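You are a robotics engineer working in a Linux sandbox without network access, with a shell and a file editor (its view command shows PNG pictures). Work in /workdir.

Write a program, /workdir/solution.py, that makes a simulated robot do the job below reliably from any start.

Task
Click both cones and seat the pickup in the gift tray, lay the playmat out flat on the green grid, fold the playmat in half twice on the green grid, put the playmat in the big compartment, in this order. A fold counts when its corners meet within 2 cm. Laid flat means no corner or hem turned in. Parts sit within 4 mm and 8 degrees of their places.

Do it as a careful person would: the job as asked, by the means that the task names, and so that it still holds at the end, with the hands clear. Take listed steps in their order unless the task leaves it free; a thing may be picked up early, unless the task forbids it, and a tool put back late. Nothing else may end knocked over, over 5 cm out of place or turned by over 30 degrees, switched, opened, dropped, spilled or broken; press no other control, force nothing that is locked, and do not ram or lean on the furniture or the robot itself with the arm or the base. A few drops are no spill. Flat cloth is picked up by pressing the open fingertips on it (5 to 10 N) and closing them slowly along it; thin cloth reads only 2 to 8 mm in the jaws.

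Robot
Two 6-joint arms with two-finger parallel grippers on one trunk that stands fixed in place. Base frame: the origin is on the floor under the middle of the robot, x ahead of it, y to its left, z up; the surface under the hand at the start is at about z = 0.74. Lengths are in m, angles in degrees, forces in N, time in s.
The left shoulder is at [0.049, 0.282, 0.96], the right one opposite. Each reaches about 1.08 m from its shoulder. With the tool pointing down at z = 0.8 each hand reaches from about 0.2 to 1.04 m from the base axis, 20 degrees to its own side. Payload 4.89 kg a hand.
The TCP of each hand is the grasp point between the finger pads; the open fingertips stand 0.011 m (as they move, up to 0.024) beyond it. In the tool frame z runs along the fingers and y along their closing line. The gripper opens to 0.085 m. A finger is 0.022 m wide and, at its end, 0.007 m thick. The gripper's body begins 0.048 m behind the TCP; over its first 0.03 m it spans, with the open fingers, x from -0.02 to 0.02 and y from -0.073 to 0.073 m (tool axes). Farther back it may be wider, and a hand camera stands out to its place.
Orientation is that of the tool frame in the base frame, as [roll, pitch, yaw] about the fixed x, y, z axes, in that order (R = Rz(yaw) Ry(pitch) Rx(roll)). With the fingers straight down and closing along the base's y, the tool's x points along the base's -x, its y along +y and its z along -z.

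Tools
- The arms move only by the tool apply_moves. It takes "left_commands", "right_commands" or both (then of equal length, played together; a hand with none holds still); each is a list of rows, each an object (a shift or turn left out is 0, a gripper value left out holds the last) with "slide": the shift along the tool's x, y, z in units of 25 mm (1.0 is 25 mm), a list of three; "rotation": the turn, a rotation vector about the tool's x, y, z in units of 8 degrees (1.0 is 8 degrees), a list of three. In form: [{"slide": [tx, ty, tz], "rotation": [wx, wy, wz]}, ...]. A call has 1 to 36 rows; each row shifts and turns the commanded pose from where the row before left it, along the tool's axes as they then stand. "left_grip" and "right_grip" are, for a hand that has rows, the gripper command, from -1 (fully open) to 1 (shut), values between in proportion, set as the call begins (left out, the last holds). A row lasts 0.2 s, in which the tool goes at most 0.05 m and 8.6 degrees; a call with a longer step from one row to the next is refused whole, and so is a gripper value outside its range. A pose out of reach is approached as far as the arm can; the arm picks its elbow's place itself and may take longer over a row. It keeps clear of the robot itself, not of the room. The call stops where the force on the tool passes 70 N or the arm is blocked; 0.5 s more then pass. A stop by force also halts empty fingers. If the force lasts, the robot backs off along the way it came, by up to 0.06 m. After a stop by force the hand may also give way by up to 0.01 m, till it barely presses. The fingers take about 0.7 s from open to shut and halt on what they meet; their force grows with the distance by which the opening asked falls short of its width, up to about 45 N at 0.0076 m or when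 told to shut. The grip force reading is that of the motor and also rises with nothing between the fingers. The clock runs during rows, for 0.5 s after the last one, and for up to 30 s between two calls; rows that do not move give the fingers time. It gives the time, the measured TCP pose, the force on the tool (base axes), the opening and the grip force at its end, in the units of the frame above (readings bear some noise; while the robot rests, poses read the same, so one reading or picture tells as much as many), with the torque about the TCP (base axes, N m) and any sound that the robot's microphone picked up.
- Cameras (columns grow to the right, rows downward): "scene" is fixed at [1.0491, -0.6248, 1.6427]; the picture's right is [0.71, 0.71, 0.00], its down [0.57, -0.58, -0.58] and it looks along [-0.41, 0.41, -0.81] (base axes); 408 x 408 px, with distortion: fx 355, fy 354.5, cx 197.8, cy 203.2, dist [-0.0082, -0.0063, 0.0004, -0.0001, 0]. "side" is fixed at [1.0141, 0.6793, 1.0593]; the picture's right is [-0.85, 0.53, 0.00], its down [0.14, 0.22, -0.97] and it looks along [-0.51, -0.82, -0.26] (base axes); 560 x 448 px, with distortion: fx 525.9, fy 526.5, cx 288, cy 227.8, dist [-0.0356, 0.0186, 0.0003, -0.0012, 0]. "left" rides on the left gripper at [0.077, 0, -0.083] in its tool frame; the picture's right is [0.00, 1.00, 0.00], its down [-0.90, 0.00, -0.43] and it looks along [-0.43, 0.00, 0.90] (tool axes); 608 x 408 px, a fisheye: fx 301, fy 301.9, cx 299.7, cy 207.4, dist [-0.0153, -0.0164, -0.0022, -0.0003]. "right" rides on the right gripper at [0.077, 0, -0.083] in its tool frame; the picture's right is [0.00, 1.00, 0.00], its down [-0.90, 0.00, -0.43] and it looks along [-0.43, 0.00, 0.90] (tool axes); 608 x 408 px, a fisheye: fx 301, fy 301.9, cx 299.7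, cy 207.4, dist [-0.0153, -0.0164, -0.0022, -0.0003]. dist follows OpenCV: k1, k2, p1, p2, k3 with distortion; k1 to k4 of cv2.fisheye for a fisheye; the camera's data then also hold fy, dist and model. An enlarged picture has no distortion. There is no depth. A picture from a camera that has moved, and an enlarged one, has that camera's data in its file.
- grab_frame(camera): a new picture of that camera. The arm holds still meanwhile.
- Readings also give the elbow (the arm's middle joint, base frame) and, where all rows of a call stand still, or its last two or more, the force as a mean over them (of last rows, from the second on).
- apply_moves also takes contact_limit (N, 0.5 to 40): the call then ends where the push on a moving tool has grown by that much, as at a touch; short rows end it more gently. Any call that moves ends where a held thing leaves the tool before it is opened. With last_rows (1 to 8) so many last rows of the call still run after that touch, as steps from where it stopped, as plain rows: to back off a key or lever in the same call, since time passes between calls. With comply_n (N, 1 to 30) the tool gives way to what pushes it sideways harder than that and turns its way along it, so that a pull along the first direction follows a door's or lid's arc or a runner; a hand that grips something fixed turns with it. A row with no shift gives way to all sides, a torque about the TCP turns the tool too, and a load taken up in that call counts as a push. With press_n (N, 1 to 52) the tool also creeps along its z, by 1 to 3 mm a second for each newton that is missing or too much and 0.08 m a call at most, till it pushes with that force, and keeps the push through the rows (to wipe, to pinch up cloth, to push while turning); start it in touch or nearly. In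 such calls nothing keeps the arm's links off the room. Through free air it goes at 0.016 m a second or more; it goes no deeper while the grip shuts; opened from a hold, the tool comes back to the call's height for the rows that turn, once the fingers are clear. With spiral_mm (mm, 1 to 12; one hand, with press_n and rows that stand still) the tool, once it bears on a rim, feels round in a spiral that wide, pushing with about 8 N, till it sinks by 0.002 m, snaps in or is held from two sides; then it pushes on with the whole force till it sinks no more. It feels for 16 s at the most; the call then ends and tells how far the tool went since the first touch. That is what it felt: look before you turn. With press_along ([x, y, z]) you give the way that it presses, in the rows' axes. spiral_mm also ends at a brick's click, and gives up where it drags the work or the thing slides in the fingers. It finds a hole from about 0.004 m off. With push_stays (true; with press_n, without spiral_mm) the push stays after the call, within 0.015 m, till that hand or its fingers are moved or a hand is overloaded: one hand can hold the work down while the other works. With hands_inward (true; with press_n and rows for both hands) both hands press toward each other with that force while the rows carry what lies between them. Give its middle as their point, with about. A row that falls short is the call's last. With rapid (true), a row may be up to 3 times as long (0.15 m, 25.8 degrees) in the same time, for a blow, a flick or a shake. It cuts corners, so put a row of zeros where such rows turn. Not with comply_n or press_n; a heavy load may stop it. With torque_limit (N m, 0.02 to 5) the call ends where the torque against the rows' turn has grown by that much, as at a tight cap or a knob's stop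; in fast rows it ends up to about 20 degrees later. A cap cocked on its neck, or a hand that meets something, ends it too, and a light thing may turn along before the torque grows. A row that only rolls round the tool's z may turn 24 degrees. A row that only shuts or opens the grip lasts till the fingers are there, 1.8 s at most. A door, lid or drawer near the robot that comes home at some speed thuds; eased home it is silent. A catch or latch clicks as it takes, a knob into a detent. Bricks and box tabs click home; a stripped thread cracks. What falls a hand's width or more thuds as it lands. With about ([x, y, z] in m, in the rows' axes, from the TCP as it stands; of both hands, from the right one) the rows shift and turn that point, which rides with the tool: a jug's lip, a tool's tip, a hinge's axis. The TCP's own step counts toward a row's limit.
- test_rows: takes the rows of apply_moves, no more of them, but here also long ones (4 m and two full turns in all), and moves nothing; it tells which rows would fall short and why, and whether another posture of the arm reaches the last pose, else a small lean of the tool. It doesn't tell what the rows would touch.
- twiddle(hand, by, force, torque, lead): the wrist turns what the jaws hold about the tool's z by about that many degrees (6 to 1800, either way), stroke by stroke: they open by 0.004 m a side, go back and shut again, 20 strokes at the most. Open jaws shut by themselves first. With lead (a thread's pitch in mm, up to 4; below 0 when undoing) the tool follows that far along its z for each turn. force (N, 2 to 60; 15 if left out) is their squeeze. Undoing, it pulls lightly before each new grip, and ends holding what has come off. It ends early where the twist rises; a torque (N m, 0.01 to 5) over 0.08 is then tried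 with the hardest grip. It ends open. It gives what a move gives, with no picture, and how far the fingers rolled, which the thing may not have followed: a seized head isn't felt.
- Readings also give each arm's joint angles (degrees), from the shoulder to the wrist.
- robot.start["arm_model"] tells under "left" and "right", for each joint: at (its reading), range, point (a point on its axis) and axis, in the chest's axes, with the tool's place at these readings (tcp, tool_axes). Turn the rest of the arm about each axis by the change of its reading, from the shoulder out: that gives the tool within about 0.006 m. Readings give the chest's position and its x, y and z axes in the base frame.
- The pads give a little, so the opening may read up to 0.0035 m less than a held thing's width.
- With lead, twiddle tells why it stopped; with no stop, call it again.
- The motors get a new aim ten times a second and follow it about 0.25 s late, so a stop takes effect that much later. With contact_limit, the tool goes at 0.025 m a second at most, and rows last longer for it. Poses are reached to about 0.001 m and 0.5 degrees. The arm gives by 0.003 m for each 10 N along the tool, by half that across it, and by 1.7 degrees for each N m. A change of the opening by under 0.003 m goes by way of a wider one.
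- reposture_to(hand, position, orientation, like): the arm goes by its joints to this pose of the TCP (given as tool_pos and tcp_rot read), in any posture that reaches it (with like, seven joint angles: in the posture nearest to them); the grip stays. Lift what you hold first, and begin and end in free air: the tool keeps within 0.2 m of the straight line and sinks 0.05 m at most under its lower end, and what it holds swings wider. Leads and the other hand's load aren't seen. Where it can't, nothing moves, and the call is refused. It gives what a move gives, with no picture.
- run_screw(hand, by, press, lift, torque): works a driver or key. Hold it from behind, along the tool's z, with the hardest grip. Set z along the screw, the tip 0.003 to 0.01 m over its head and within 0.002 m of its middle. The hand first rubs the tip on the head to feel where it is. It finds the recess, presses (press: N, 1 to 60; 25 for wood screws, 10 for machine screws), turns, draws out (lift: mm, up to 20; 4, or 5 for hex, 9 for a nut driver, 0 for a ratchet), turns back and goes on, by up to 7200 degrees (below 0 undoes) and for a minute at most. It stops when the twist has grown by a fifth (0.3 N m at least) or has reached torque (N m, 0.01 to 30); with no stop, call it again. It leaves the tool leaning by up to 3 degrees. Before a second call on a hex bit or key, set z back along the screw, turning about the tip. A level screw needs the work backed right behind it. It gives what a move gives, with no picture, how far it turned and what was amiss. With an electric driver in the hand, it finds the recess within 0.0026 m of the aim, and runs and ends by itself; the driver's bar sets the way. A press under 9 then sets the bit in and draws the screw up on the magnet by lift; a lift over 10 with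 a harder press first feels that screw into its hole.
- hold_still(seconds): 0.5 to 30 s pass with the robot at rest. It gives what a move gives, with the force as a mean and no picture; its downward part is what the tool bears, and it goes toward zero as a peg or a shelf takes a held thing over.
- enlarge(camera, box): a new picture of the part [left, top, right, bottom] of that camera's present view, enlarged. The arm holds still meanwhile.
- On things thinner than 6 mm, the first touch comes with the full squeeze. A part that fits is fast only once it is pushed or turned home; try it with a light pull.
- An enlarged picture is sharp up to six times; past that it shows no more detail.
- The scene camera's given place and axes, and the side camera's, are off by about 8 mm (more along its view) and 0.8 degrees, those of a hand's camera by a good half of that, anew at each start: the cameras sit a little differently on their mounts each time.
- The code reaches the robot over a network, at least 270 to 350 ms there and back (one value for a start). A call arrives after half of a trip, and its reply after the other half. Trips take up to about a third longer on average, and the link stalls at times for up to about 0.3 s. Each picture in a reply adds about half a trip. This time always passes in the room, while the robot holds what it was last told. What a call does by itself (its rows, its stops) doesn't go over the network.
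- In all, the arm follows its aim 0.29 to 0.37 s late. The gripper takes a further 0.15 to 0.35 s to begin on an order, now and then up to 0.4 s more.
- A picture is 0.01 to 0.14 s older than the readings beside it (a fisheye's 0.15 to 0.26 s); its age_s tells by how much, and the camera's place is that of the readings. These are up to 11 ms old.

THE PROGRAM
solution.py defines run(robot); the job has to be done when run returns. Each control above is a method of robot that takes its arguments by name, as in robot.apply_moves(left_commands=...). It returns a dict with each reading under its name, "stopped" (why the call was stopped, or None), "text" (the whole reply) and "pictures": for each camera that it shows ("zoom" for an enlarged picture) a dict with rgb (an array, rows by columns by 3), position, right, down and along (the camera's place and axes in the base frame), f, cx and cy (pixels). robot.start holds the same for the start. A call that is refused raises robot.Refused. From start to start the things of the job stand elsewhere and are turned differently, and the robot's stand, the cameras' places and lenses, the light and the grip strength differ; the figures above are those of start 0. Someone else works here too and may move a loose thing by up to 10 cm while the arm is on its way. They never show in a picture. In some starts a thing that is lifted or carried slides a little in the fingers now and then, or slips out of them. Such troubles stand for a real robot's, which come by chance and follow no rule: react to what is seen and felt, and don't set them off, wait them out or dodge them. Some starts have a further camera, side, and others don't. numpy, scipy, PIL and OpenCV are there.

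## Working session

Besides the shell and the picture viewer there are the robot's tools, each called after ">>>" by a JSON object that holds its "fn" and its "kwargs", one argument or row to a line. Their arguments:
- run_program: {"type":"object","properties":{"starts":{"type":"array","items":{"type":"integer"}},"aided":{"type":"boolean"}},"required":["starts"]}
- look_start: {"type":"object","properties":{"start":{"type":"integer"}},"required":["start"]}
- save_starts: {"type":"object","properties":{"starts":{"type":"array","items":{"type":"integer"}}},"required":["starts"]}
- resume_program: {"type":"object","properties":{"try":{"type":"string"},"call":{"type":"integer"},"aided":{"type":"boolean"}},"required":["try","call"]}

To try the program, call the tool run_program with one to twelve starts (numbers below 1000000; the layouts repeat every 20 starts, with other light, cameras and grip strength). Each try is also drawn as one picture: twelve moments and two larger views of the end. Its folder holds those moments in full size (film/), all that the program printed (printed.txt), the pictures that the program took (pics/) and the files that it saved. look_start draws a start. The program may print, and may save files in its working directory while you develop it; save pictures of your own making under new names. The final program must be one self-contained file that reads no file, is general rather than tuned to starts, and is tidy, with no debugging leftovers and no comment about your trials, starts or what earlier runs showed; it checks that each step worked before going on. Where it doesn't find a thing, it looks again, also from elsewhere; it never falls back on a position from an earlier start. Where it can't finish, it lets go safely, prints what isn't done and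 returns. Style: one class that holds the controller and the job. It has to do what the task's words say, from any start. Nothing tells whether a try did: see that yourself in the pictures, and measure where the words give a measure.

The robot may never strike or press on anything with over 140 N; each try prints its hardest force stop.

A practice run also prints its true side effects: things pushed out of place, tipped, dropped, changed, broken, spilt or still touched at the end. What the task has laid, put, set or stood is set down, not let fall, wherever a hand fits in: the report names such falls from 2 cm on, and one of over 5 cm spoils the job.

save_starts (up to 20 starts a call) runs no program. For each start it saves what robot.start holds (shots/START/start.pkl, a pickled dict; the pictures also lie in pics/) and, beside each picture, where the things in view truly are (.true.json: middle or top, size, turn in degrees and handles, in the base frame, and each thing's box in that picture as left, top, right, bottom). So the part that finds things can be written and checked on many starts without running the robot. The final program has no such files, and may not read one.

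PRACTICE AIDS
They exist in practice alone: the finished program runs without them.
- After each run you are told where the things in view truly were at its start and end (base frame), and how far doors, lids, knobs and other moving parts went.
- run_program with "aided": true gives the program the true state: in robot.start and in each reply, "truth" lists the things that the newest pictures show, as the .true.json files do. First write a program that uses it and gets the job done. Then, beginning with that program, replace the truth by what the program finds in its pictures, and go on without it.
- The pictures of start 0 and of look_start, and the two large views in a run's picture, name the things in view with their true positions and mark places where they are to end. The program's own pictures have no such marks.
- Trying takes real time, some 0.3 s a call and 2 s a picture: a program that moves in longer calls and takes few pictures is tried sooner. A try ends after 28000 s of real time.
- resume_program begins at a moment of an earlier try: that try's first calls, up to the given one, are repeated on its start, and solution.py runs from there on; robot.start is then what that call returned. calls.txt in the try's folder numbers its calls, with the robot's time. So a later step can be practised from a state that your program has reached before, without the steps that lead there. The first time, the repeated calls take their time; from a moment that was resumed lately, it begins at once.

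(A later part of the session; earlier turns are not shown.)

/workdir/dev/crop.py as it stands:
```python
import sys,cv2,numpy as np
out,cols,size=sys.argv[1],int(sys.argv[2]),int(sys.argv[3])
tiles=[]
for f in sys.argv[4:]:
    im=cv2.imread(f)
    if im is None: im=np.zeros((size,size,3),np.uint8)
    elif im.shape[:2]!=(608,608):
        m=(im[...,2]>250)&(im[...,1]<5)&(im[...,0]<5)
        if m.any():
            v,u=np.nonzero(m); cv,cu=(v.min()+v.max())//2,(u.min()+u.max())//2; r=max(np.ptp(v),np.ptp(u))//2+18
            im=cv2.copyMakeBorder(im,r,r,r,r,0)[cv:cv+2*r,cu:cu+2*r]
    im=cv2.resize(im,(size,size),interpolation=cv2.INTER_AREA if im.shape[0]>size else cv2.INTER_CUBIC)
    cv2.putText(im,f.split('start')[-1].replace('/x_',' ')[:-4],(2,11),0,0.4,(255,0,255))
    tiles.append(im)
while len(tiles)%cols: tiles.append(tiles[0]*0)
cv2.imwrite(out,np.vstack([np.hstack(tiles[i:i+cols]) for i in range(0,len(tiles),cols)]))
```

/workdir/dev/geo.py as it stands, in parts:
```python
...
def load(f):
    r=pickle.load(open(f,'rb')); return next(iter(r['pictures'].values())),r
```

```bash
cd /workdir; for s in 20 24 26 39 23; do echo == $s; grep -E "gaps" runs/038_start$s/log.txt | tail -11 | cut -c1-170;  ls runs/038_start$s | grep '^x_' | tail -12 | tr '\n' ' '; done; python3 - <<'E'
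import json,glob
d=json.load(open('shots/0/pics/000_scene.true.json'))
for t in d['things'] if 'things' in d else list(d.values())[-1]:
    print(t)
E
R=runs/038_start; f=""; for s in 20 24 39; do f="$f $(ls $R$s/x_*.png | tail -12 | head -8)"; done; python3 dev/crop.py /tmp/a.png 8 240 $f
```

```text
== 20
     gaps {'AB': 265, 'AC': 395, 'AD': 291, 'BC': 290, 'BD': 381, 'CD': 250}
     gaps {'AB': 11, 'AC': 296, 'AD': 291, 'BC': 292, 'BD': 288, 'CD': 24}
     gaps {'AB': 12, 'AC': 296, 'AD': 293, 'BC': 290, 'BD': 288, 'CD': 30}
     gaps {'AB': 17, 'AC': 255, 'AD': 273, 'BC': 257, 'BD': 274, 'CD': 21}
     gaps {'AB': 18, 'AC': 206, 'AD': 229, 'BC': 210, 'BD': 229, 'CD': 59}
     gaps {'AB': 17, 'AC': 8, 'AD': 53, 'BC': 17, 'BD': 36, 'CD': 50}
     gaps {'AB': 18, 'AC': 7, 'AD': 49, 'BC': 18, 'BD': 32, 'CD': 51}
     gaps {'AB': 12, 'AC': 10, 'AD': 32, 'BC': 13, 'BD': 25, 'CD': 38}
     gaps {'AB': 23, 'AC': 18, 'AD': 51, 'BC': 13, 'BD': 40, 'CD': 51}
     gaps {'AB': 25, 'AC': 19, 'AD': 55, 'BC': 11, 'BD': 42, 'CD': 52}
END gaps {'AB': 24, 'AC': 19, 'AD': 55, 'BC': 11, 'BD': 43, 'CD': 52} in tray [[0.044, 0.138], [0.063, 0.123], [0.062, 0.133], [0.046, 0.083]]
x_05_hang.png x_06_apex.png x_07_free.png x_08_fold1.png x_09_hang.png x_10_apex.png x_11_free.png x_12_fold2.png x_13_carried.png x_14_free.png x_15_stowed.png x_99_end.png == 24
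     gaps {'AB': 263, 'AC': 368, 'AD': 245, 'BC': 284, 'BD': 348, 'CD': 224}
     gaps {'AB': 34, 'AC': 266, 'AD': 251, 'BC': 286, 'BD': 270, 'CD': 19}
     gaps {'AB': 38, 'AC': 266, 'AD': 251, 'BC': 285, 'BD': 269, 'CD': 17}
     gaps {'AB': 27, 'AC': 238, 'AD': 261, 'BC': 250, 'BD': 270, 'CD': 42}
     gaps {'AB': 27, 'AC': 200, 'AD': 233, 'BC': 203, 'BD': 230, 'CD': 60}
     gaps {'AB': 32, 'AC': 31, 'AD': 82, 'BC': 23, 'BD': 51, 'CD': 62}
     gaps {'AB': 37, 'AC': 32, 'AD': 84, 'BC': 29, 'BD': 49, 'CD': 62}
     gaps {'AB': 32, 'AC': 162, 'AD': 188, 'BC': 150, 'BD': 164, 'CD': 85}
     gaps {'AB': 27, 'AC': 9, 'AD': 77, 'BC': 36, 'BD': 69, 'CD': 81}
     gaps {'AB': 26, 'AC': 14, 'AD': 74, 'BC': 35, 'BD': 68, 'CD': 82}
END gaps {'AB': 26, 'AC': 14, 'AD': 74, 'BC': 35, 'BD': 68, 'CD': 82} in tray [[0.04, 0.141], [0.018, 0.126], [0.044, 0.148], [0.053, 0.068]]
x_05_hang.png x_06_apex.png x_07_free.png x_08_fold1.png x_09_hang.png x_10_apex.png x_11_free.png x_12_fold2.png x_13_carried.png x_14_free.png x_15_stowed.png x_99_end.png == 26
     gaps {'AB': 266, 'AC': 412, 'AD': 293, 'BC': 281, 'BD': 379, 'CD': 281}
     gaps {'AB': 23, 'AC': 289, 'AD': 292, 'BC': 277, 'BD': 281, 'CD': 7}
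     gaps {'AB': 25, 'AC': 289, 'AD': 293, 'BC': 280, 'BD': 283, 'CD': 12}
     gaps {'AB': 25, 'AC': 261, 'AD': 239, 'BC': 257, 'BD': 234, 'CD': 30}
     gaps {'AB': 40, 'AC': 228, 'AD': 214, 'BC': 190, 'BD': 177, 'CD': 29}
     gaps {'AB': 39, 'AC': 9, 'AD': 52, 'BC': 32, 'BD': 33, 'CD': 46}
     gaps {'AB': 41, 'AC': 4, 'AD': 58, 'BC': 41, 'BD': 35, 'CD': 59}
     gaps {'AB': 157, 'AC': 274, 'AD': 93, 'BC': 173, 'BD': 81, 'CD': 188}
     gaps {'AB': 160, 'AC': 185, 'AD': 96, 'BC': 66, 'BD': 80, 'CD': 92}
     gaps {'AB': 159, 'AC': 180, 'AD': 97, 'BC': 67, 'BD': 83, 'CD': 89}
END gaps {'AB': 156, 'AC': 172, 'AD': 93, 'BC': 42, 'BD': 73, 'CD': 80} in tray [[-0.175, 0.226], [-0.03, 0.169], [-0.031, 0.137], [-0.098, 0.18]]
x_06_hang.png x_07_apex.png x_08_free.png x_09_fold1.png x_10_hang.png x_11_apex.png x_12_free.png x_13_fold2.png x_14_carried.png x_15_free.png x_16_stowed.png x_99_end.png == 39
     gaps {'AB': 247, 'AC': 400, 'AD': 286, 'BC': 277, 'BD': 365, 'CD': 274}
     gaps {'AB': 28, 'AC': 291, 'AD': 286, 'BC': 284, 'BD': 279, 'CD': 6}
     gaps {'AB': 23, 'AC': 284, 'AD': 285, 'BC': 284, 'BD': 284, 'CD': 17}
     gaps {'AB': 22, 'AC': 251, 'AD': 265, 'BC': 262, 'BD': 273, 'CD': 49}
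     gaps {'AB': 22, 'AC': 210, 'AD': 226, 'BC': 218, 'BD': 230, 'CD': 40}
     gaps {'AB': 21, 'AC': 15, 'AD': 42, 'BC': 31, 'BD': 32, 'CD': 39}
     gaps {'AB': 21, 'AC': 12, 'AD': 38, 'BC': 31, 'BD': 32, 'CD': 39}
     gaps {'AB': 20, 'AC': 91, 'AD': 40, 'BC': 92, 'BD': 36, 'CD': 57}
     gaps {'AB': 30, 'AC': 39, 'AD': 31, 'BC': 37, 'BD': 6, 'CD': 33}
     gaps {'AB': 26, 'AC': 56, 'AD': 44, 'BC': 37, 'BD': 19, 'CD': 36}
END gaps {'AB': 26, 'AC': 56, 'AD': 44, 'BC': 37, 'BD': 19, 'CD': 36} in tray [[0.063, 0.121], [0.066, 0.096], [0.039, 0.071], [0.074, 0.079]]
x_06_hang.png x_07_apex.png x_08_free.png x_09_fold1.png x_10_hang.png x_11_apex.png x_12_free.png x_13_fold2.png x_14_carried.png x_15_free.png x_16_stowed.png x_99_end.png == 23
     gaps {'AB': 241, 'AC': 408, 'AD': 292, 'BC': 273, 'BD': 341, 'CD': 256}
     gaps {'AB': 20, 'AC': 288, 'AD': 294, 'BC': 277, 'BD': 284, 'CD': 11}
     gaps {'AB': 14, 'AC': 290, 'AD': 294, 'BC': 282, 'BD': 286, 'CD': 17}
     gaps {'AB': 27, 'AC': 274, 'AD': 267, 'BC': 252, 'BD': 245, 'CD': 14}
     gaps {'AB': 46, 'AC': 241, 'AD': 239, 'BC': 207, 'BD': 203, 'CD': 14}
     gaps {'AB': 47, 'AC': 27, 'AD': 27, 'BC': 43, 'BD': 30, 'CD': 15}
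     gaps {'AB': 47, 'AC': 23, 'AD': 35, 'BC': 53, 'BD': 26, 'CD': 31}
     gaps {'AB': 101, 'AC': 179, 'AD': 167, 'BC': 154, 'BD': 131, 'CD': 28}
     gaps {'AB': 98, 'AC': 95, 'AD': 119, 'BC': 61, 'BD': 59, 'CD': 28}
     gaps {'AB': 99, 'AC': 85, 'AD': 111, 'BC': 64, 'BD': 57, 'CD': 33}
END gaps {'AB': 99, 'AC': 85, 'AD': 111, 'BC': 64, 'BD': 58, 'CD': 32} in tray [[0.095, -0.079], [-0.0, -0.073], [0.033, -0.022], [0.001, -0.02]]
x_11_hang.png x_12_apex.png x_13_free.png x_14_fold1.png x_15_hang.png x_16_apex.png x_17_free.png x_18_fold2.png x_19_carried.png x_20_free.png x_21_stowed.png x_99_end.png {'name': 'gift tray', 'centre': [0.636, -0.456, 0.76], 'size': [0.24, 0.31, 0.041], 'yaw': -161.0, 'tilt': 0, 'foot_top_z': [0.74, 0.781], 'box': [62, 207, 201, 344]}
{'name': 'mini pickup', 'centre': [0.458, 0.245, 0.753], 'size': [0.066, 0.032, 0.027], 'yaw': -110.0, 'tilt': 0, 'foot_top_z': [0.74, 0.767], 'box': [245, 112, 263, 124]}
{'name': 'traffic cone', 'centre': [0.635, -0.048, 0.76], 'size': [0.025, 0.025, 0.04], 'yaw': 138.0, 'tilt': 0, 'foot_top_z': [0.74, 0.78], 'box': [232, 181, 241, 192]}
{'name': 'traffic cone', 'centre': [0.498, 0.142, 0.76], 'size': [0.025, 0.025, 0.04], 'yaw': -6.0, 'tilt': 0, 'foot_top_z': [0.74, 0.78], 'box': [240, 130, 247, 141]}
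{'name': 'playmat', 'centre': [0.842, 0.239, 0.76], 'corners': [[0.752, 0.178, 0.775], [0.908, 0.14, 0.775], [0.938, 0.299, 0.748], [0.79, 0.345, 0.745]], 'top_z': 0.789, 'own_corners': [[0.79, 0.345, 0.745], [0.774, 0.167, 0.746], [0.895, 0.133, 0.778], [0.919, 0.321, 0.745]], 'lies_open': 0.29, 'box': [310, 152, 377, 202]}
{'name': 'green grid', 'top': [0.6, -0.09, 0.74], 'size': [0.46, 0.42], 'yaw': 90.0}
{'name': 'big compartment', 'top': [0.648, -0.492, 0.744], 'size': [0.234, 0.227], 'yaw': -161.0}
{'name': 'toy tray', 'centre': [0.559, 0.29, 0.746], 'size': [0.21, 0.085, 0.012], 'yaw': -81.0, 'tilt': 0, 'foot_top_z': [0.74, 0.752], 'box': [259, 107, 305, 148]}
{'name': 'mat tray', 'centre': [0.841, 0.243, 0.757], 'size': [0.19, 0.19, 0.035], 'yaw': -101.0, 'tilt': 0, 'foot_top_z': [0.74, 0.775], 'box': [303, 142, 386, 207]}
{'name': 'red plug', 'centre': [0.545, 0.483, 0.746], 'size': [0.013, 0.013, 0.053], 'yaw': 0.0, 'tilt': 90, 'foot_top_z': [0.738, 0.754], 'box': [306, 98, 315, 105]}
{'name': 'green plug', 'centre': [0.595, 0.508, 0.746], 'size': [0.013, 0.013, 0.053], 'yaw': 0.0, 'tilt': 90, 'foot_top_z': [0.738, 0.754], 'box': [320, 100, 329, 108]}
{'name': 'yellow plug', 'centre': [0.445, 0.478, 0.746], 'size': [0.013, 0.013, 0.053], 'yaw': 0.0, 'tilt': 90, 'foot_top_z': [0.738, 0.754], 'box': [285, 87, 293, 94]}
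{'name': 'supply switch', 'centre': [0.74, 0.57, 0.815], 'handles': [[0.741, 0.57, 0.819]], 'moves': 'turns', 'axis': [0.0, -1.0, 0.0], 'pivot': [0.74, 0.57, 0.812], 'now': -12.0, 'shut_open': [-12.0, 12.0], 'box': [368, 96, 378, 105]}
{'name': 'black plug', 'centre': [0.495, 0.525, 0.746], 'size': [0.013, 0.013, 0.048], 'yaw': 0.0, 'tilt': 90, 'foot_top_z': [0.738, 0.754], 'box': [302, 88, 310, 94]}
```

View /tmp/a.png

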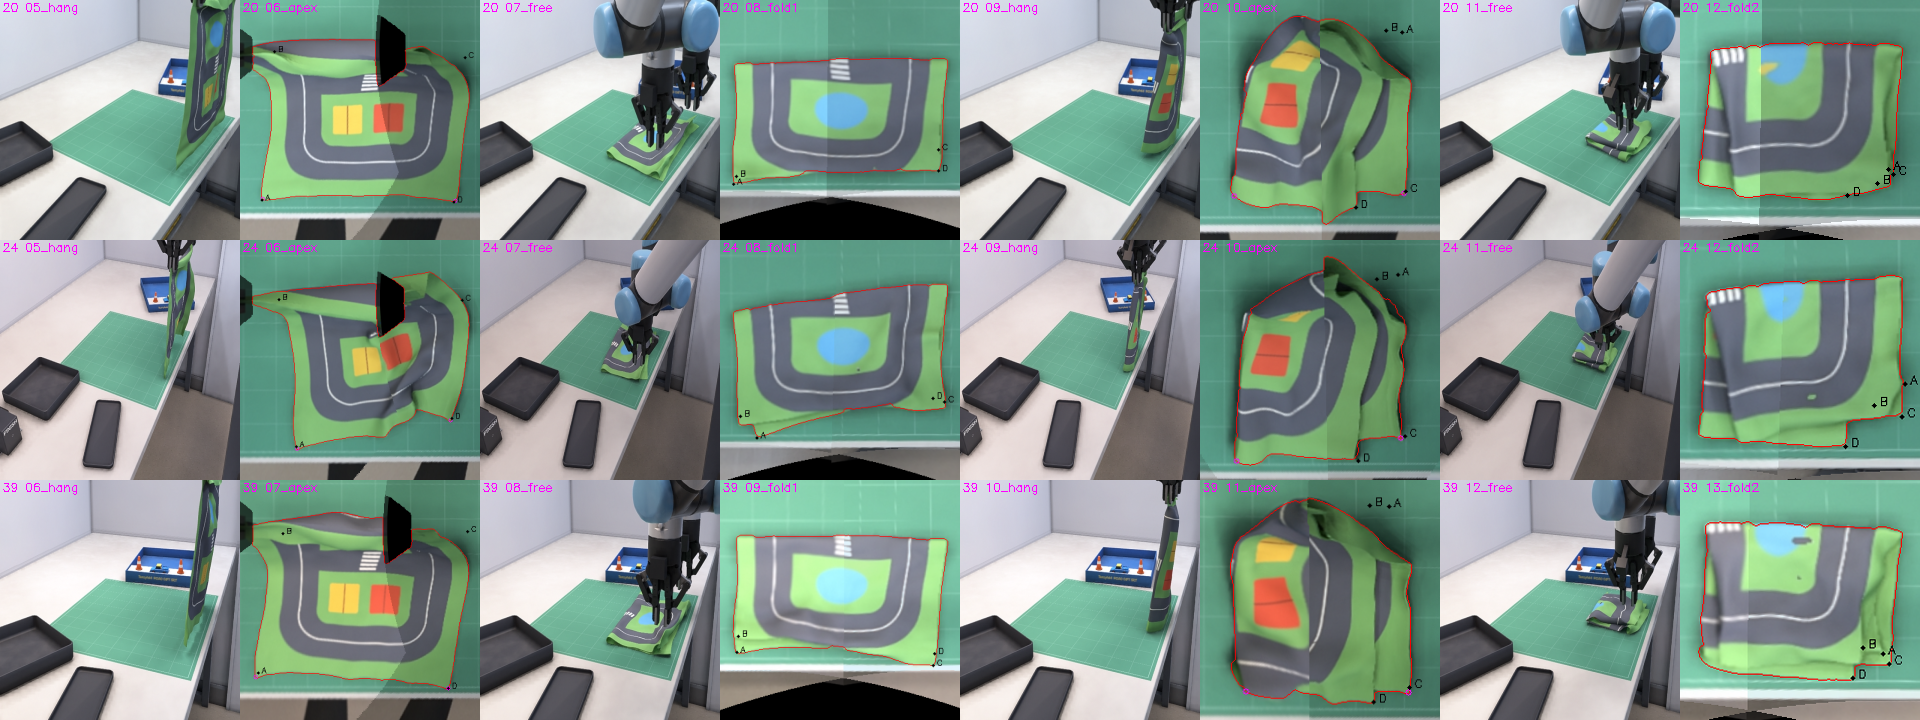

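```bash
cd /workdir; cat src/d_parts.py
```

```text
    # ------------------------------------------------------- cones and pickup

    def hover(self, hand, xy, yaw=0.0, z=TABLE + 0.12, grip=OPEN):
        self.travel({hand: pose(xy, z, yaw)}, settle=2, grips={hand: grip})

    def reaches(self, hand, xy):
        return self.slack(hand, pose(xy, TABLE + 0.16)) > 0.004

    def free_grid(self, pics):
        """Points on the grid and how far each is from whatever stands on it, or from its edge."""
        step = 0.004
        points = lattice(self.grid, GRID + 4 * step, step)
        bare = np.any([sample(pic, colour(pic, 'teal'), at_height(points, TABLE)) > 0.5 for pic in pics], 0)
        bare = ndimage.binary_closing(bare) & (outside(self.grid, GRID, points) < 0)
        return points, ndimage.distance_transform_edt(bare) * step

    def free_spot(self):
        """A bare place on the grid that both hands reach."""
        points, room = self.room
        points, room = points[::4, ::4].reshape(-1, 2), room[::4, ::4].ravel()
        room = np.minimum(room, outside(self.tray, TRAY, points))
        usable = [k for k in np.argsort(-room) if all(self.reaches(hand, points[k] + [0.02, 0]) for hand in HANDS)]
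        require(usable and room[usable[0]] > 0.04, 'there is no free place to set a part down')
        return points[usable[0]]

    def floor_under(self, pic, mask):
        """The height on which a loose part rests: the insert's top, the floor of the gift tray or of the black toy tray, or the table."""
        place = on_plane(pic, outline(mask), INSERT_TOP + 0.01).mean(0)
        if outside(np.r_[self.slot(0), self.tray[2]], (TRAY[0], INSERT_DEPTH), place) < 0:
            return INSERT_TOP
        around = grown(mask, 28) & ~grown(mask, 14) & ~pic['hidden']
        black = (pic['hsv'][..., 2] < 0.45) & ~colour(pic, 'teal')
        return TABLE + TRAY_FLOOR * bool(outside(self.tray, TRAY, place) < 0 or (black & around).sum() > 0.6 * around.sum())

    def see_part(self, hand, kind, near, level=None):
        """The part closest to near, or None: its place and turn, its model if it has fallen over, and the enlarged picture."""
        pic = self.zoom(hand, at_height(near, (level or TABLE) + 0.01), 0.06)
        scale = pic['focus'][0] / (pic['position'][2] - (level or TABLE))
        found = []
        for masks in self.part_masks(pic, kind, scale)[:3]:
            floor = level or self.floor_under(pic, masks[0])
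            place, turn, misfit = self.fit_part(pic, kind, masks, floor, free_height=True)
            self.log('see', kind, place.round(4), round(yaw_of(turn), 1), round(misfit, 5), floor)
            if misfit < 0.0008 and abs(floor + 0.0005 - place[2]) < (0.004 if level else 0.007):
                found.append((*self.fit_part(pic, kind, masks, floor)[:2], None, pic))
            elif level is None:
                place, turn, misfit, model = self.fit_fallen(pic, kind, masks[0], floor)
                self.log('fallen', kind, place.round(4), round(yaw_of(turn), 1), round(misfit, 5), [model is m for m in FALLEN[kind]])
                if misfit < 0.0015:
                    found.append((place, turn, model, pic))
        found = [fit for fit in found if level or all(norm(fit[0][:2] - self.slot(x)) > 0.01 for x in self.seated)]
        return min(found, key=lambda fit: norm(fit[0][:2] - near[:2]), default=None)

    def cone_yaw(self, pic, place):
        """The turn of the hand that keeps its fingers best clear of what stands round a cone."""
        hue, saturation, value = np.moveaxis(pic['hsv'], -1, 0)
        taken = ~colour(pic, 'teal') & ((saturation > 0.3) | (value < 0.55 * np.percentile(value, 90)))
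        taken &= ~grown(silhouette(pic, place + CONE), 8) & ~pic['hidden']

        def cost(yaw):
            fingers = [lattice(np.r_[place[:2] + turned((0, y), yaw), yaw], (0.034, 0.03), 0.002) for y in (-0.03, 0.03)]
            return sample(pic, taken, at_height(np.vstack(fingers), place[2] + 0.02)).mean() + abs(yaw) / 2000

        return min(range(-90, 91, 15), key=cost)

    def pickup_yaw(self, hand, place, turn):
        """The hand's turn for taking the pickup, so that the wrist can bring it to the pocket: bonnet to the tray's -x if possible."""
        options = []
        for flip, reverse in itertools.product((0, 180), (180, 0)):
            take, put = wrap(yaw_of(turn) + flip), wrap(self.tray[2] + reverse + flip)
            fits = self.can_turn(hand, pose(place, 0, take)) and self.can_turn(hand, pose(self.slot(0), 0, put))
            options.append((not fits, reverse == 0, abs(take) + abs(put), take))
        return min(options)[3]

    def approach(self, hand, kind, near):
        """Brings the open hand over a loose part; gives its place and turn, its model if it has fallen, and the yaw to take it at."""
        yaw = 0
        for _ in range(4):
            self.hover(hand, near, yaw, TABLE + 0.12 + 0.03 * (outside(self.tray, TRAY, near) < 0))
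            seen = self.see_part(hand, kind, near)
            if seen is None or not self.reaches(hand, seen[0]):
                return None
            place, turn, fallen, pic = seen
            if fallen is not None:
                wanted = wrap(yaw_of(turn), 180)
            else:
                wanted = self.cone_yaw(pic, place) if kind == 'cone' else self.pickup_yaw(hand, place, turn)
            if norm(place[:2] - near[:2]) < 0.012 and abs(wanted - yaw) < 35:
                break
            near, yaw = place, wanted
        return place, turn, fallen, wanted

    def backed(self, p, by):
        """A pose drawn back along its fingers."""
        return p - np.r_[attitude(p).apply([0, 0, by]), 0, 0, 0]

    def clasp(self, hand, goal, opening, widths):
        """Moves the open fingers round a part and shuts them; tells whether they hold something within this range of widths."""
        self.go(hand, self.backed(goal, 0.035), grip=opening, speed=0.15, settle=2)
        self.go(hand, goal, contact_limit=5, settle=1)
        if not self.reading['stopped']:
            self.rest([hand], grip=0)
            self.say('grasp', hand)
            if widths[0] < self.width(hand) < widths[1]:
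                return True
        self.let_go(hand, opening)
        return False

    def let_go(self, hand, opening):
        self.rest([hand], grip=opening)
        self.go(hand, self.backed(self.aim[hand], 0.07), speed=0.15)

    def set_down(self, hand, xy, yaw, opening=0.05):
        """Stands whatever the hand holds on the table."""
        self.travel({hand: pose(xy, TABLE + 0.062, yaw)}, TABLE + 0.125, settle=1)
        self.feel_down(hand, 0.044)
        self.let_go(hand, opening)

    def grasp(self, hand, kind, place, turn, yaw):
        """Takes an upright part; gives how it sits in the jaws (place and turn in the tool frame, opening), or None."""
        width, opening, depth = (0.014, 0.04, 0.013) if kind == 'cone' else (0.029, 0.05, 0.011)
        if not self.clasp(hand, pose(place, place[2] + depth + tip_length(width), yaw), opening, (width - 0.004, width + 0.004)):
            return None
        now = self.measured(hand)
        back = attitude(now).inv()
        held = back.apply(place - now[:3]), back * (turn if kind == 'pickup' else spin(yaw)), self.width(hand)
        self.go(hand, self.raised(hand, 0.05), speed=0.12, settle=1)
        return self.see_held(hand, kind, held)

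    def move_aside(self, hand, place, yaw):
        """Takes the pickup by its ends, where something stands in the way at its sides, and sets it down in a free place."""
        spot, yaw, length = self.free_spot(), wrap(yaw + 90, 180), np.ptp(PICKUP[:, 0])
        self.hover(hand, place, yaw)
        if not self.clasp(hand, pose(place, place[2] + 0.004 + tip_length(length), yaw), length + 0.016, (length - 0.005, length + 0.005)):
            return place[:2]
        self.set_down(hand, spot, math.copysign(90, yaw), length + 0.016)
        return spot

    def stand_up(self, hand, kind, place, turn, model, yaw):
        """Moves a fallen part to a free place, takes it there with a leaning hand, and leans the other way so that it comes upright."""
        def take(place, model, yaw, lean):
            width = np.ptp(model[:, 1])
            goal = leaning(pose(place, place[2] + SHUT_TIP + (0.0105 if lean else 0.004), yaw), yaw + 180, lean)
            return self.clasp(hand, self.backed(goal, tip_length(width) - SHUT_TIP), min(width + 0.02, OPEN), (0.25 * width, width + 0.004))

        def swing(way):
            return [leaning(pose(spot, TABLE + SHUT_TIP + height, way), way + 180, lean) for height, lean in ((0.09, 45), (0.04, 45), (0.04, -40))]

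        spot, opening = self.free_spot(), min(np.ptp(model[:, 1]) + 0.02, OPEN)
        ways = [way for way in range(-120, 121, 30) if self.margin([{hand: p} for p in swing(way)]) > 0.01]
        require(ways, f'the {kind} has fallen over and cannot be stood up')
        way = max(ways, key=lambda way: min(outside(self.tray, TRAY, spot + 0.08 * heading(way)), 0.08) - abs(abs(way) - 90) / 3000)
        if not take(place, model, yaw, 0):
            return spot
        self.set_down(hand, spot, wrap(yaw + way - yaw_of(turn)), opening)
        seen = self.approach(hand, kind, spot)
        if seen and seen[2] is not None:
            way += wrap(yaw_of(seen[1]) - way)
            self.travel({hand: swing(way)[0]}, settle=1)
            if take(seen[0], seen[2], way, 45):
                self.go(hand, *swing(way)[1:], speed=0.08)
                self.feel_down(hand, 0.035, force=2)
                self.say('righted', hand)
                self.let_go(hand, opening)
        return spot

    def see_held(self, hand, kind, held):
        """How the part now sits in the jaws; None if it is gone or sits badly."""
        if self.width(hand) < 0.005:
            return None
        now = self.measured(hand)
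        tool = attitude(now)
        place, turn = now[:3] + tool.apply(held[0]), tool * held[1]
        if kind == 'cone':
            place += turn.apply([0, 0, (self.width(hand) - held[2]) / CONE_TAPER])
        pic = self.zoom(hand, place + [0, 0, 0.012], 0.035 if kind == 'cone' else 0.05)
        if kind == 'cone':
            shapes = [(colour(pic, 'shaded orange'), CONE)]
        else:
            shapes = [(colour(pic, 'blue') | colour(pic, 'yellow'), PICKUP), (colour(pic, 'yellow'), ROOF)]
        fits = []
        for free in ((0, 1, 4), (0, 1, 2, 4)):
            fit = place, turn
            for margin in (50, 14):
                near = grown(silhouette(pic, fit[0] + fit[1].apply(SHAPE[kind])), margin) & ~shrunk(pic['hidden'], 3)
                cut = [(grown(shrunk(mask & near, 2), 2), model) for mask, model in shapes]
                if min(mask.sum() for mask, _ in cut) < 300:
                    return None
                fit = fit_outline(pic, cut, *fit[:2], free, 0.0002)
            fits.append(fit)
        place, turn, misfit = fits[int(fits[1][2] < fits[0][2] - 0.0002)]
        self.log('held', held[0].round(4), [(tool.inv().apply(f[0] - now[:3]).round(4), round(f[2], 5)) for f in fits], turn.as_euler('zyx', degrees=True).round(1))
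        if misfit > 0.0008 or norm(place - now[:3]) > 0.06 or turn.apply([0, 0, 1])[2] < math.cos(math.radians(25)):
            return None
        return tool.inv().apply(place - now[:3]), tool.inv() * turn, self.width(hand)

    def holding_at(self, held, xy, z, yaw):
        """The hand pose that brings the held part to this place and turn; a lean of a few degrees is left as it is."""
        goal = pose_of(np.zeros(3), spin(yaw) * held[1].inv())
        if norm(goal[4:]) < 3:
            goal[4:] = 0
        goal[:3] = at_height(xy, z) - attitude(goal).apply(held[0])
        return goal

    def slot(self, x):
        return self.in_tray((x, INSERT_Y))

    def see_insert(self, hand):
        """Renews the tray's frame from the insert's seams; tells whether they showed."""
        frame = self.fit_insert(self.zoom(hand, at_height(self.slot(0), INSERT_TOP), 0.12), self.tray)
        if frame is not None:
            self.tray = frame
        return frame is not None

    def see_peg(self, hand, x):
        """Shifts the tray's frame onto a peg, a dark spot on the white insert; tells whether it showed."""
        step = 0.0002
        points = at_height(lattice(np.r_[self.slot(x), 0], (0.036, 0.036), step), INSERT_TOP + PEG_HEIGHT / 2)
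        pic = self.zoom(hand, points.mean((0, 1)), 0.03)
        clear = sample(pic, pic['hidden'] | grown(colour(pic, 'shaded orange') | colour(pic, 'blue'), 3), points) == 0
        value = sample(pic, pic['hsv'][..., 2], points)
        if clear.mean() < 0.4:
            return False
        dark, white = np.percentile(value[clear], [1.5, 50])
        for peg in patches(cleaned(clear & (value < (dark + white) / 2), 3), 1, 5e-5 / step ** 2):
            size = cv2.minAreaRect(points[peg][:, :2].astype(np.float32))[1]
            self.log('peg', (points[peg].mean(0)[:2] - self.slot(x)).round(4), np.round(size, 4), round(dark / white, 2))
            if dark < 0.75 * white and 0.007 < min(size) < 0.014 and max(size) < 0.018 and not (peg & ~shrunk(np.pad(clear[1:-1, 1:-1], 1), 2)).any():
                self.tray[:2] += points[peg].mean(0)[:2] - self.slot(x)
                return True
        return False

    def line_up(self, hand, kind, held, x, yaw, height):
        """Brings the held part to this height over its slot, by sight of both; gives how it is held, or None."""
        for attempt in range(5):
            over = self.holding_at(held, self.slot(x), INSERT_TOP + 0.045, yaw())
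            ahead = (0.01 if kind == 'cone' else 0) + 0.04 * (attempt in (2, 3))
            self.travel({hand: over + np.r_[ahead * heading(over[3]), 0, 0, 0, 0]}, TABLE + 0.125, settle=2)
            if self.width(hand) < 0.005:
                return None
            before = self.slot(x)
            if not (self.see_peg(hand, x) if kind == 'cone' else self.see_insert(hand)):
                self.renew_tray(hand)
            elif norm(self.slot(x) - before) < 0.015:
                break
        else:
            return None
        self.go(hand, self.holding_at(held, self.slot(x), INSERT_TOP + height + 0.012, yaw()), speed=0.1, settle=2)
        held = self.see_held(hand, kind, held)
        if held is not None:
            self.home_in(hand, self.holding_at(held, self.slot(x), INSERT_TOP + height, yaw()))
        return held

    def renew_tray(self, hand):
        """Looks again, from higher up, where the gift tray stands."""
        for back in (0.0, 0.1):
            self.travel({hand: self.within_reach(hand, pose(self.tray[:2] + (0.04 - back, 0), TABLE + 0.27))}, settle=1)
            frame = self.spot_tray([self.look(hand)])
            if frame is not None:
                self.tray = frame
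                return

    def sunk(self, hand, held):
        """How far the held part's foot is below the top of the insert."""
        now = self.measured(hand)
        return INSERT_TOP - now[2] - attitude(now).apply(held[0])[2]

    def click_cone(self, hand, held, x):
        """Pushes the held cone onto its peg; tells whether it clicked."""
        yaw = float(np.clip(yaw_of(attitude(self.aim[hand]) * held[1]), -20, 20))
        for _ in range(3):
            held = self.line_up(hand, 'cone', held, x, lambda: yaw, PEG_HEIGHT + 0.003)
            if held is None:
                return False
            self.feel_down(hand, PEG_HEIGHT + 0.007, force=6, speed=0.012)
            self.say('touch %.4f' % self.sunk(hand, held), hand)
            if not self.heard('snap') and self.sunk(hand, held) < -0.005:
                self.rest([hand], 3, press_n=12, spiral_mm=4)
                self.say('spiral %.4f' % self.sunk(hand, held), hand)
            for force in (16, 28):
                if not self.heard('snap') and self.sunk(hand, held) > -0.004:
                    self.rest([hand], 3, press_n=force)
                    self.say('press %.4f' % self.sunk(hand, held), hand)
            if self.heard('snap') or self.is_fast(hand):
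                self.let_go(hand, 0.04)
                return True
            self.go(hand, self.raised(hand, 0.03), speed=0.06)
        return False

    def is_fast(self, hand):
        """Tries with a light pull whether the held part is fixed."""
        self.go(hand, self.raised(hand, 0.012), speed=0.006, settle=2)
        return self.reading[hand + '_force'][2] < -2.5

    def seat_pickup(self, hand, held):
        """Lowers the held pickup into its pocket; tells whether it went in."""
        reverse = min((180, 0), key=lambda r: (not self.can_turn(hand, self.holding_at(held, self.slot(0), 0, self.tray[2] + r)), -r))
        for attempt in range(3):
            held = self.line_up(hand, 'pickup', held, 0, lambda: self.tray[2] + reverse, 0.003)
            if held is None:
                return False
            self.feel_down(hand, POCKET_DEPTH + 0.006, force=3, speed=0.012)
            self.say('touch %.4f' % self.sunk(hand, held), hand)
            if attempt and self.sunk(hand, held) < POCKET_DEPTH / 2:
                self.rest([hand], 3, press_n=6, spiral_mm=4)
                self.say('spiral %.4f' % self.sunk(hand, held), hand)
            if self.sunk(hand, held) > POCKET_DEPTH / 2:
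                self.let_go(hand, 0.045)
                return True
            self.go(hand, self.raised(hand, 0.03), speed=0.06)
        return False

    def is_seated(self, hand, kind, x):
        """Looks whether a part sits in its slot."""
        level = INSERT_TOP - (POCKET_DEPTH if kind == 'pickup' else 0)
        self.hover(hand, self.slot(x), self.aim[hand][3], TABLE + 0.15)
        self.see_insert(hand)
        seen = self.see_part(hand, kind, self.slot(x), level)
        if seen is None:
            return False
        askew = abs(wrap(yaw_of(seen[1]) - self.tray[2], 180)) if kind == 'pickup' else 0
        self.log('seated', kind, (seen[0][:2] - self.slot(x)).round(4), round(askew, 1))
        return norm(seen[0][:2] - self.slot(x)) < (0.007 if kind == 'cone' else 0.004) and askew < 7

    def next_part(self, kind):
        """Where the next loose part of this kind is; looks round for it if that isn't known."""
        def loose(pics):
            self.room = self.free_grid(pics)
            return self.spot_parts(pics, kind) or None

        if not self.loose[kind]:
            self.loose[kind] = self.search(loose)
        require(self.loose[kind], f'the {kind} was not found')
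        return self.loose[kind].pop(0)

    def pack_part(self, kind, x):
        """Gets a cone or the pickup into the slot at x along the insert."""
        missed = None
        for _ in range(14):
            near = self.next_part(kind)
            able = [hand for hand in HANDS[::-1] if self.reaches(hand, near)]
            if not able:
                continue
            hand = max(able, key=lambda h: min(self.slack(h, pose(p, TABLE + 0.16)) for p in (near, self.slot(x))))
            seen = self.approach(hand, kind, near)
            if seen is None:
                continue
            place, turn, fallen, yaw = seen
            if fallen is not None:
                self.loose[kind].insert(0, self.stand_up(hand, kind, *seen))
                continue
            if missed is not None and norm(place - missed) < 0.004:
                missed, yaw = None, wrap(yaw + 90 * (kind == 'cone'), 180)
                if kind == 'pickup':
                    self.loose[kind].insert(0, self.move_aside(hand, place, yaw))
                    continue
            else:
                missed = place
            held = self.grasp(hand, kind, place, turn, yaw)
            if held and self.reaches(hand, self.slot(x)) and (self.click_cone(hand, held, x) if kind == 'cone' else self.seat_pickup(hand, held)):
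                if self.is_seated(hand, kind, x):
                    self.seated.append(x)
                    return
                self.loose[kind].insert(0, self.slot(x))
            elif 0.005 < self.width(hand) < 0.035:
                spot = self.free_spot()
                self.set_down(hand, spot, 0)
                self.loose[kind].insert(0, spot)
            else:
                self.loose[kind] = []
        require(False, f'the {kind} could not be put in its place')

    def pack_parts(self):
        pics = self.survey()
        self.room = self.free_grid(pics)
        self.tray = self.spot_tray(pics)
        if self.tray is None:
            self.tray = self.search(self.spot_tray)
        require(self.tray is not None, 'the gift tray was not found')
        self.loose = {kind: self.spot_parts(pics, kind) for kind in ('cone', 'pickup')}
        for kind, x in (('cone', -PEG_X), ('cone', PEG_X), ('pickup', 0)):
            self.pack_part(kind, x)
```

```bash
cd /workdir; for s in 27 33; do echo == $s; sed -n '1,/STATE rigid/p' runs/039_start$s/log.txt | cut -c1-260 | head -70; done
```

```text
== 27
VARIANT {'lean': 40, 'depth': 0.04, 'inset': 0.024, 'back': 0.012, 'tip': 20, 'pull': 0.045, 'rounds': 3, 'border': 0.05, 'inset1': 0.024, 'inset2': 0.023, 'bias1': 0, 'bias2': 0, 'drag': 0.04, 'offset': 0.03, 'depth3': 0.02}
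11.5 calib [292, 285, 294, 243, 275, 294, 230, 134] 0.287 [-1.7  5.   5.5 -6.4 -1.1 -8.7  4.1 -1.6  7.7 -5.5  0.8 -1.8] [ 0.6506 -0.14    0.0926]
11.5 spot cone [ 0.67  -0.146] 0.001
11.5 spot cone [ 0.612 -0.144] 0.0012
11.5 spot pickup [ 0.583 -0.022] 0.0009
21.6 see cone [ 0.6692 -0.1455  0.7411] 0.0 3e-05 0.74
21.6 see cone [ 0.6115 -0.1435  0.7407] 0.0 3e-05 0.74
28.6 grasp right [0.6687, -0.1445, 0.7765, 0.1, -0.0, -0.0] F [0.1, -0.3, -0.1] w 0.0149 gf 41.7 []
30.4 held [-0.001  -0.001   0.0365] [(array([-0.0004,  0.0008,  0.0365]), np.float64(0.00014)), (array([-0.0016,  0.0007,  0.04  ]), np.float64(0.00012))] [-0.   2.7  0. ]
34.7 peg [-0.0009 -0.0002] [0.0102 0.0122] 0.55
37.0 held [-0.0004  0.0008  0.0365] [(array([-0.0005,  0.0005,  0.0365]), np.float64(0.00018)), (array([-0.0018,  0.0003,  0.04  ]), np.float64(0.00015))] [-0.   2.5  0. ]
45.5 touch 0.0002 right [0.6167, -0.52, 0.8063, 0.1, 0.0002, -0.1] F [0.4, -0.1, 0.2] w 0.0149 gf 41.5 ['heard: snap', "stopped in row 8 (right hand): the force on the tool changed by as much as was asked; the commanded pose now lies on the row's line, as far 
50.8 insert [ 0.6513 -0.3854 20.5208] 14 21 1.0
50.8 see cone [ 0.618  -0.5197  0.7704] 0.0 4e-05 0.77
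50.8 seated cone [ 0.     -0.0007] 0
55.5 see cone [ 0.6114 -0.1434  0.7408] 0.0 3e-05 0.74
62.6 grasp right [0.6106, -0.144, 0.7781, 0.1998, 0.1996, 0.1007] F [0.6, 0.3, -0.4] w 0.0144 gf 41.5 []
64.4 held [-0.0012  0.0004  0.0381] [(array([-0.0008,  0.0002,  0.0381]), np.float64(0.00013)), (array([-0.0019,  0.0001,  0.0412]), np.float64(0.00012))] [-0.   2.2  0. ]
68.7 peg [-0.0005 -0.0014] [0.0106 0.014 ] 0.58
71.1 held [-0.0008  0.0002  0.0381] [(array([-0.0009,  0.0002,  0.0381]), np.float64(0.00016)), (array([-0.002 ,  0.0001,  0.0411]), np.float64(0.00014))] [ 0.   2.6 -0. ]
79.5 touch -0.0002 right [0.7628, -0.4654, 0.8083, -0.1998, -0.1996, 0.1007] F [-0.2, 0.0, 1.2] w 0.0144 gf 41.8 ['heard: snap', "stopped in row 8 (right hand): the force on the tool changed by as much as was asked; the commanded pose now lies on the row's lin
84.8 insert [ 0.6504 -0.3855 20.4469] 14 19 1.0
84.8 see cone [ 0.7637 -0.4651  0.7706] 0.0 4e-05 0.77
84.8 seated cone [ 0.001  -0.0004] 0
90.0 see pickup [ 0.582  -0.0216  0.7417] 90.0 0.00018 0.74
94.8 see pickup [ 0.5843 -0.0228  0.7408] 90.4 0.0002 0.74
101.8 grasp right [0.5827, -0.0228, 0.7753, -89.6002, 0.1014, -0.1993] F [0.1, 0.1, 2.3] w 0.029 gf 41.9 []
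107.6 spot pickup [ 0.601 -0.028] 0.0019
116.0 see pickup [ 0.6007 -0.0284  0.7415] 112.5 0.00015 0.74
120.3 see pickup [ 0.6025 -0.0289  0.741 ] 112.8 0.00017 0.74
127.8 grasp right [0.6035, -0.0287, 0.7754, -67.2, 0.0, -0.0] F [-0.1, 0.1, 1.8] w 0.0285 gf 42.2 []
129.6 held [-0.0002 -0.001   0.0354] [(array([0.0003, 0.0013, 0.0354]), np.float64(0.00026)), (array([0.0003, 0.0013, 0.0354]), np.float64(0.00026))] [112.9   0.1  -0.5]
134.2 SLIP stopped in row 15 (right hand): the held thing left the tool; the commanded pose is now the measured one
RIGID FAILED the pickup was not found
STATE rigid call 85 clock 152.7 wall 175
== 33
VARIANT {'lean': 40, 'depth': 0.048, 'inset': 0.024, 'back': 0.012, 'tip': 20, 'pull': 0.045, 'rounds': 3, 'border': 0.05, 'inset1': 0.024, 'inset2': 0.023, 'bias1': 0, 'bias2': 0, 'drag': 0.04, 'offset': 0.0, 'depth3': 0.02}
11.5 calib [307, 408, 379, 373, 417, 412, 246, 252] 0.288 [-0.7 -3.5  0.3 -4.5 -7.8 -3.2  4.5 -0.9 -0.  -2.7 -0.5  1.9] [ 0.6001 -0.1397  0.1034]
11.5 spot cone [ 0.453 -0.113] 0.0009
11.5 spot cone [ 0.641 -0.021] 0.001
11.5 spot pickup [0.531 0.323] 0.0014
22.3 see cone [ 0.4534 -0.1114  0.7398] 0.0 4e-05 0.74
29.0 grasp right [0.4533, -0.1116, 0.7774, -0.001, -0.4, -0.3] F [-0.2, -0.4, 0.2] w 0.0151 gf 38.7 []
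30.7 held [0.0002 0.0005 0.0374] [(array([0.0008, 0.0012, 0.0374]), np.float64(0.00027)), (array([0.0021, 0.0014, 0.034 ]), np.float64(0.00026))] [ 0.  1. -0.]
34.6 peg [-0.0017  0.0009] [0.0134 0.0104] 0.58
36.9 held [0.0008 0.0012 0.0374] [(array([0.0006, 0.0013, 0.0374]), np.float64(0.00025)), (array([0.0014, 0.0015, 0.0354]), np.float64(0.00025))] [0.1 1.5 0.4]
43.4 touch 0.0001 right [0.5957, -0.3679, 0.8073, 0.1, -0.2, -0.0003] F [-0.4, 1.1, -0.3] w 0.0151 gf 38.9 ['heard: snap', "stopped in row 8 (right hand): the force on the tool changed by as much as was asked; the commanded pose now lies on the row's line, as 
48.4 insert [  0.6796  -0.4754 252.1394] 14 21 1.0
48.4 see cone [ 0.5958 -0.3663  0.7693] 0.0 4e-05 0.77
48.4 seated cone [0.     0.0002] 0
53.0 see cone [ 0.6428 -0.021   0.7402] 0.0 3e-05 0.74
60.3 grasp right [0.6424, -0.0215, 0.7779, 0.1003, -0.2003, 0.1996] F [-0.4, 0.0, 0.4] w 0.0 gf 28.8 []
67.3 spot cone [ 0.564 -0.044] 0.0016
75.3 see cone [ 0.5667 -0.0441  0.7399] 0.0 3e-05 0.74
82.7 grasp right [0.5669, -0.0433, 0.7765, -0.4003, -0.4007, -0.0972] F [1.5, -0.3, 0.5] w 0.0147 gf 38.5 []
84.4 held [ 0.0003 -0.0006  0.0365] [(array([0.001 , 0.0016, 0.0365]), np.float64(0.00013)), (array([0.0002, 0.0014, 0.0386]), np.float64(0.00012))] [ 0.   0.6 -0. ]
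89.0 peg [-0.0009 -0.0001] [0.01   0.0124] 0.58
91.4 held [0.001  0.0016 0.0365] [(array([0.002 , 0.0022, 0.0365]), np.float64(0.00032)), (array([-0.003 ,  0.0015,  0.0507]), np.float64(0.00022))] [ 0.5 -0.4  0.5]
95.2 touch -0.0128 right [0.5495, -0.5174, 0.8193, 0.1, 0.0, 0.0] F [0.1, 0.2, 1.8] w 0.0147 gf 38.7 ["stopped in row 3 (right hand): the force on the tool changed by as much as was asked; the commanded pose now lies on the row's line, as far along as the tool
100.7 spiral -0.0019 right [0.5473, -0.5166, 0.8084, 0.0997, 0.3998, 0.1007] F [-0.4, -0.4, 1.3] w 0.0147 gf 39.3 ['the right tool went since the first touch: [-0.0023, 0.0008, -0.0105]', 'heard: snap', 'stopped in row 3 (right hand): it sank and bears again, 
106.1 insert [  0.6788  -0.4762 252.1244] 14 21 0.97
106.1 see cone [ 0.5473 -0.5151  0.7689] 0.0 4e-05 0.77
106.1 seated cone [0.     0.0003] 0
115.3 see pickup [0.5328 0.3237 0.7393] 141.1 0.0002 0.74
118.7 see pickup [0.5334 0.3236 0.7387] 141.3 0.00018 0.74
126.1 grasp right [0.5329, 0.3231, 0.7751, -38.5, -0.0, 0.0] F [-0.9, -0.2, 2.3] w 0.0286 gf 38.5 []
133.0 spot pickup [0.531 0.342] 0.0019
143.9 see pickup [0.5344 0.343  0.739 ] 176.0 0.00018 0.74
149.5 spot pickup [0.532 0.342] 0.0019
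160.5 see pickup [0.5346 0.3431 0.7387] 176.0 0.00017 0.74
166.1 spot pickup [0.531 0.342] 0.0019
177.1 see pickup [0.5343 0.3433 0.739 ] 176.0 0.00017 0.74
182.7 spot pickup [0.531 0.341] 0.0019
193.6 see pickup [0.5342 0.3434 0.7389] 176.0 0.00018 0.74
199.3 spot pickup [0.531 0.342] 0.002
210.1 see pickup [0.5344 0.3432 0.7392] 176.0 0.00018 0.74
215.7 spot pickup [0.531 0.342] 0.0018
226.6 see pickup [0.5344 0.3431 0.7391] 176.0 0.00017 0.74
232.1 spot pickup [0.531 0.341] 0.002
243.2 see pickup [0.5343 0.3429 0.7388] 176.0 0.00017 0.74
248.8 spot pickup [0.531 0.341] 0.0019
259.7 see pickup [0.5341 0.3432 0.7391] 176.0 0.00018 0.74
265.3 spot pickup [0.532 0.341] 0.002
276.3 see pickup [0.5343 0.3431 0.7388] 176.0 0.00017 0.74
282.0 spot pickup [0.531 0.341] 0.002
293.0 see pickup [0.5344 0.3431 0.7389] 176.0 0.00018 0.74
298.6 spot pickup [0.531 0.342] 0.0019
309.4 see pickup [0.5344 0.3432 0.7393] 176.0 0.00017 0.74
315.1 spot pickup [0.531 0.341] 0.0018
326.1 see pickup [0.5341 0.3432 0.7393] 176.0 0.00018 0.74
331.7 spot pickup [0.531 0.341] 0.0019
342.5 see pickup [0.5343 0.3432 0.7391] 176.1 0.00018 0.74
RIGID FAILED the pickup could not be put in its place
STATE rigid call 146 clock 342.5 wall 385
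```

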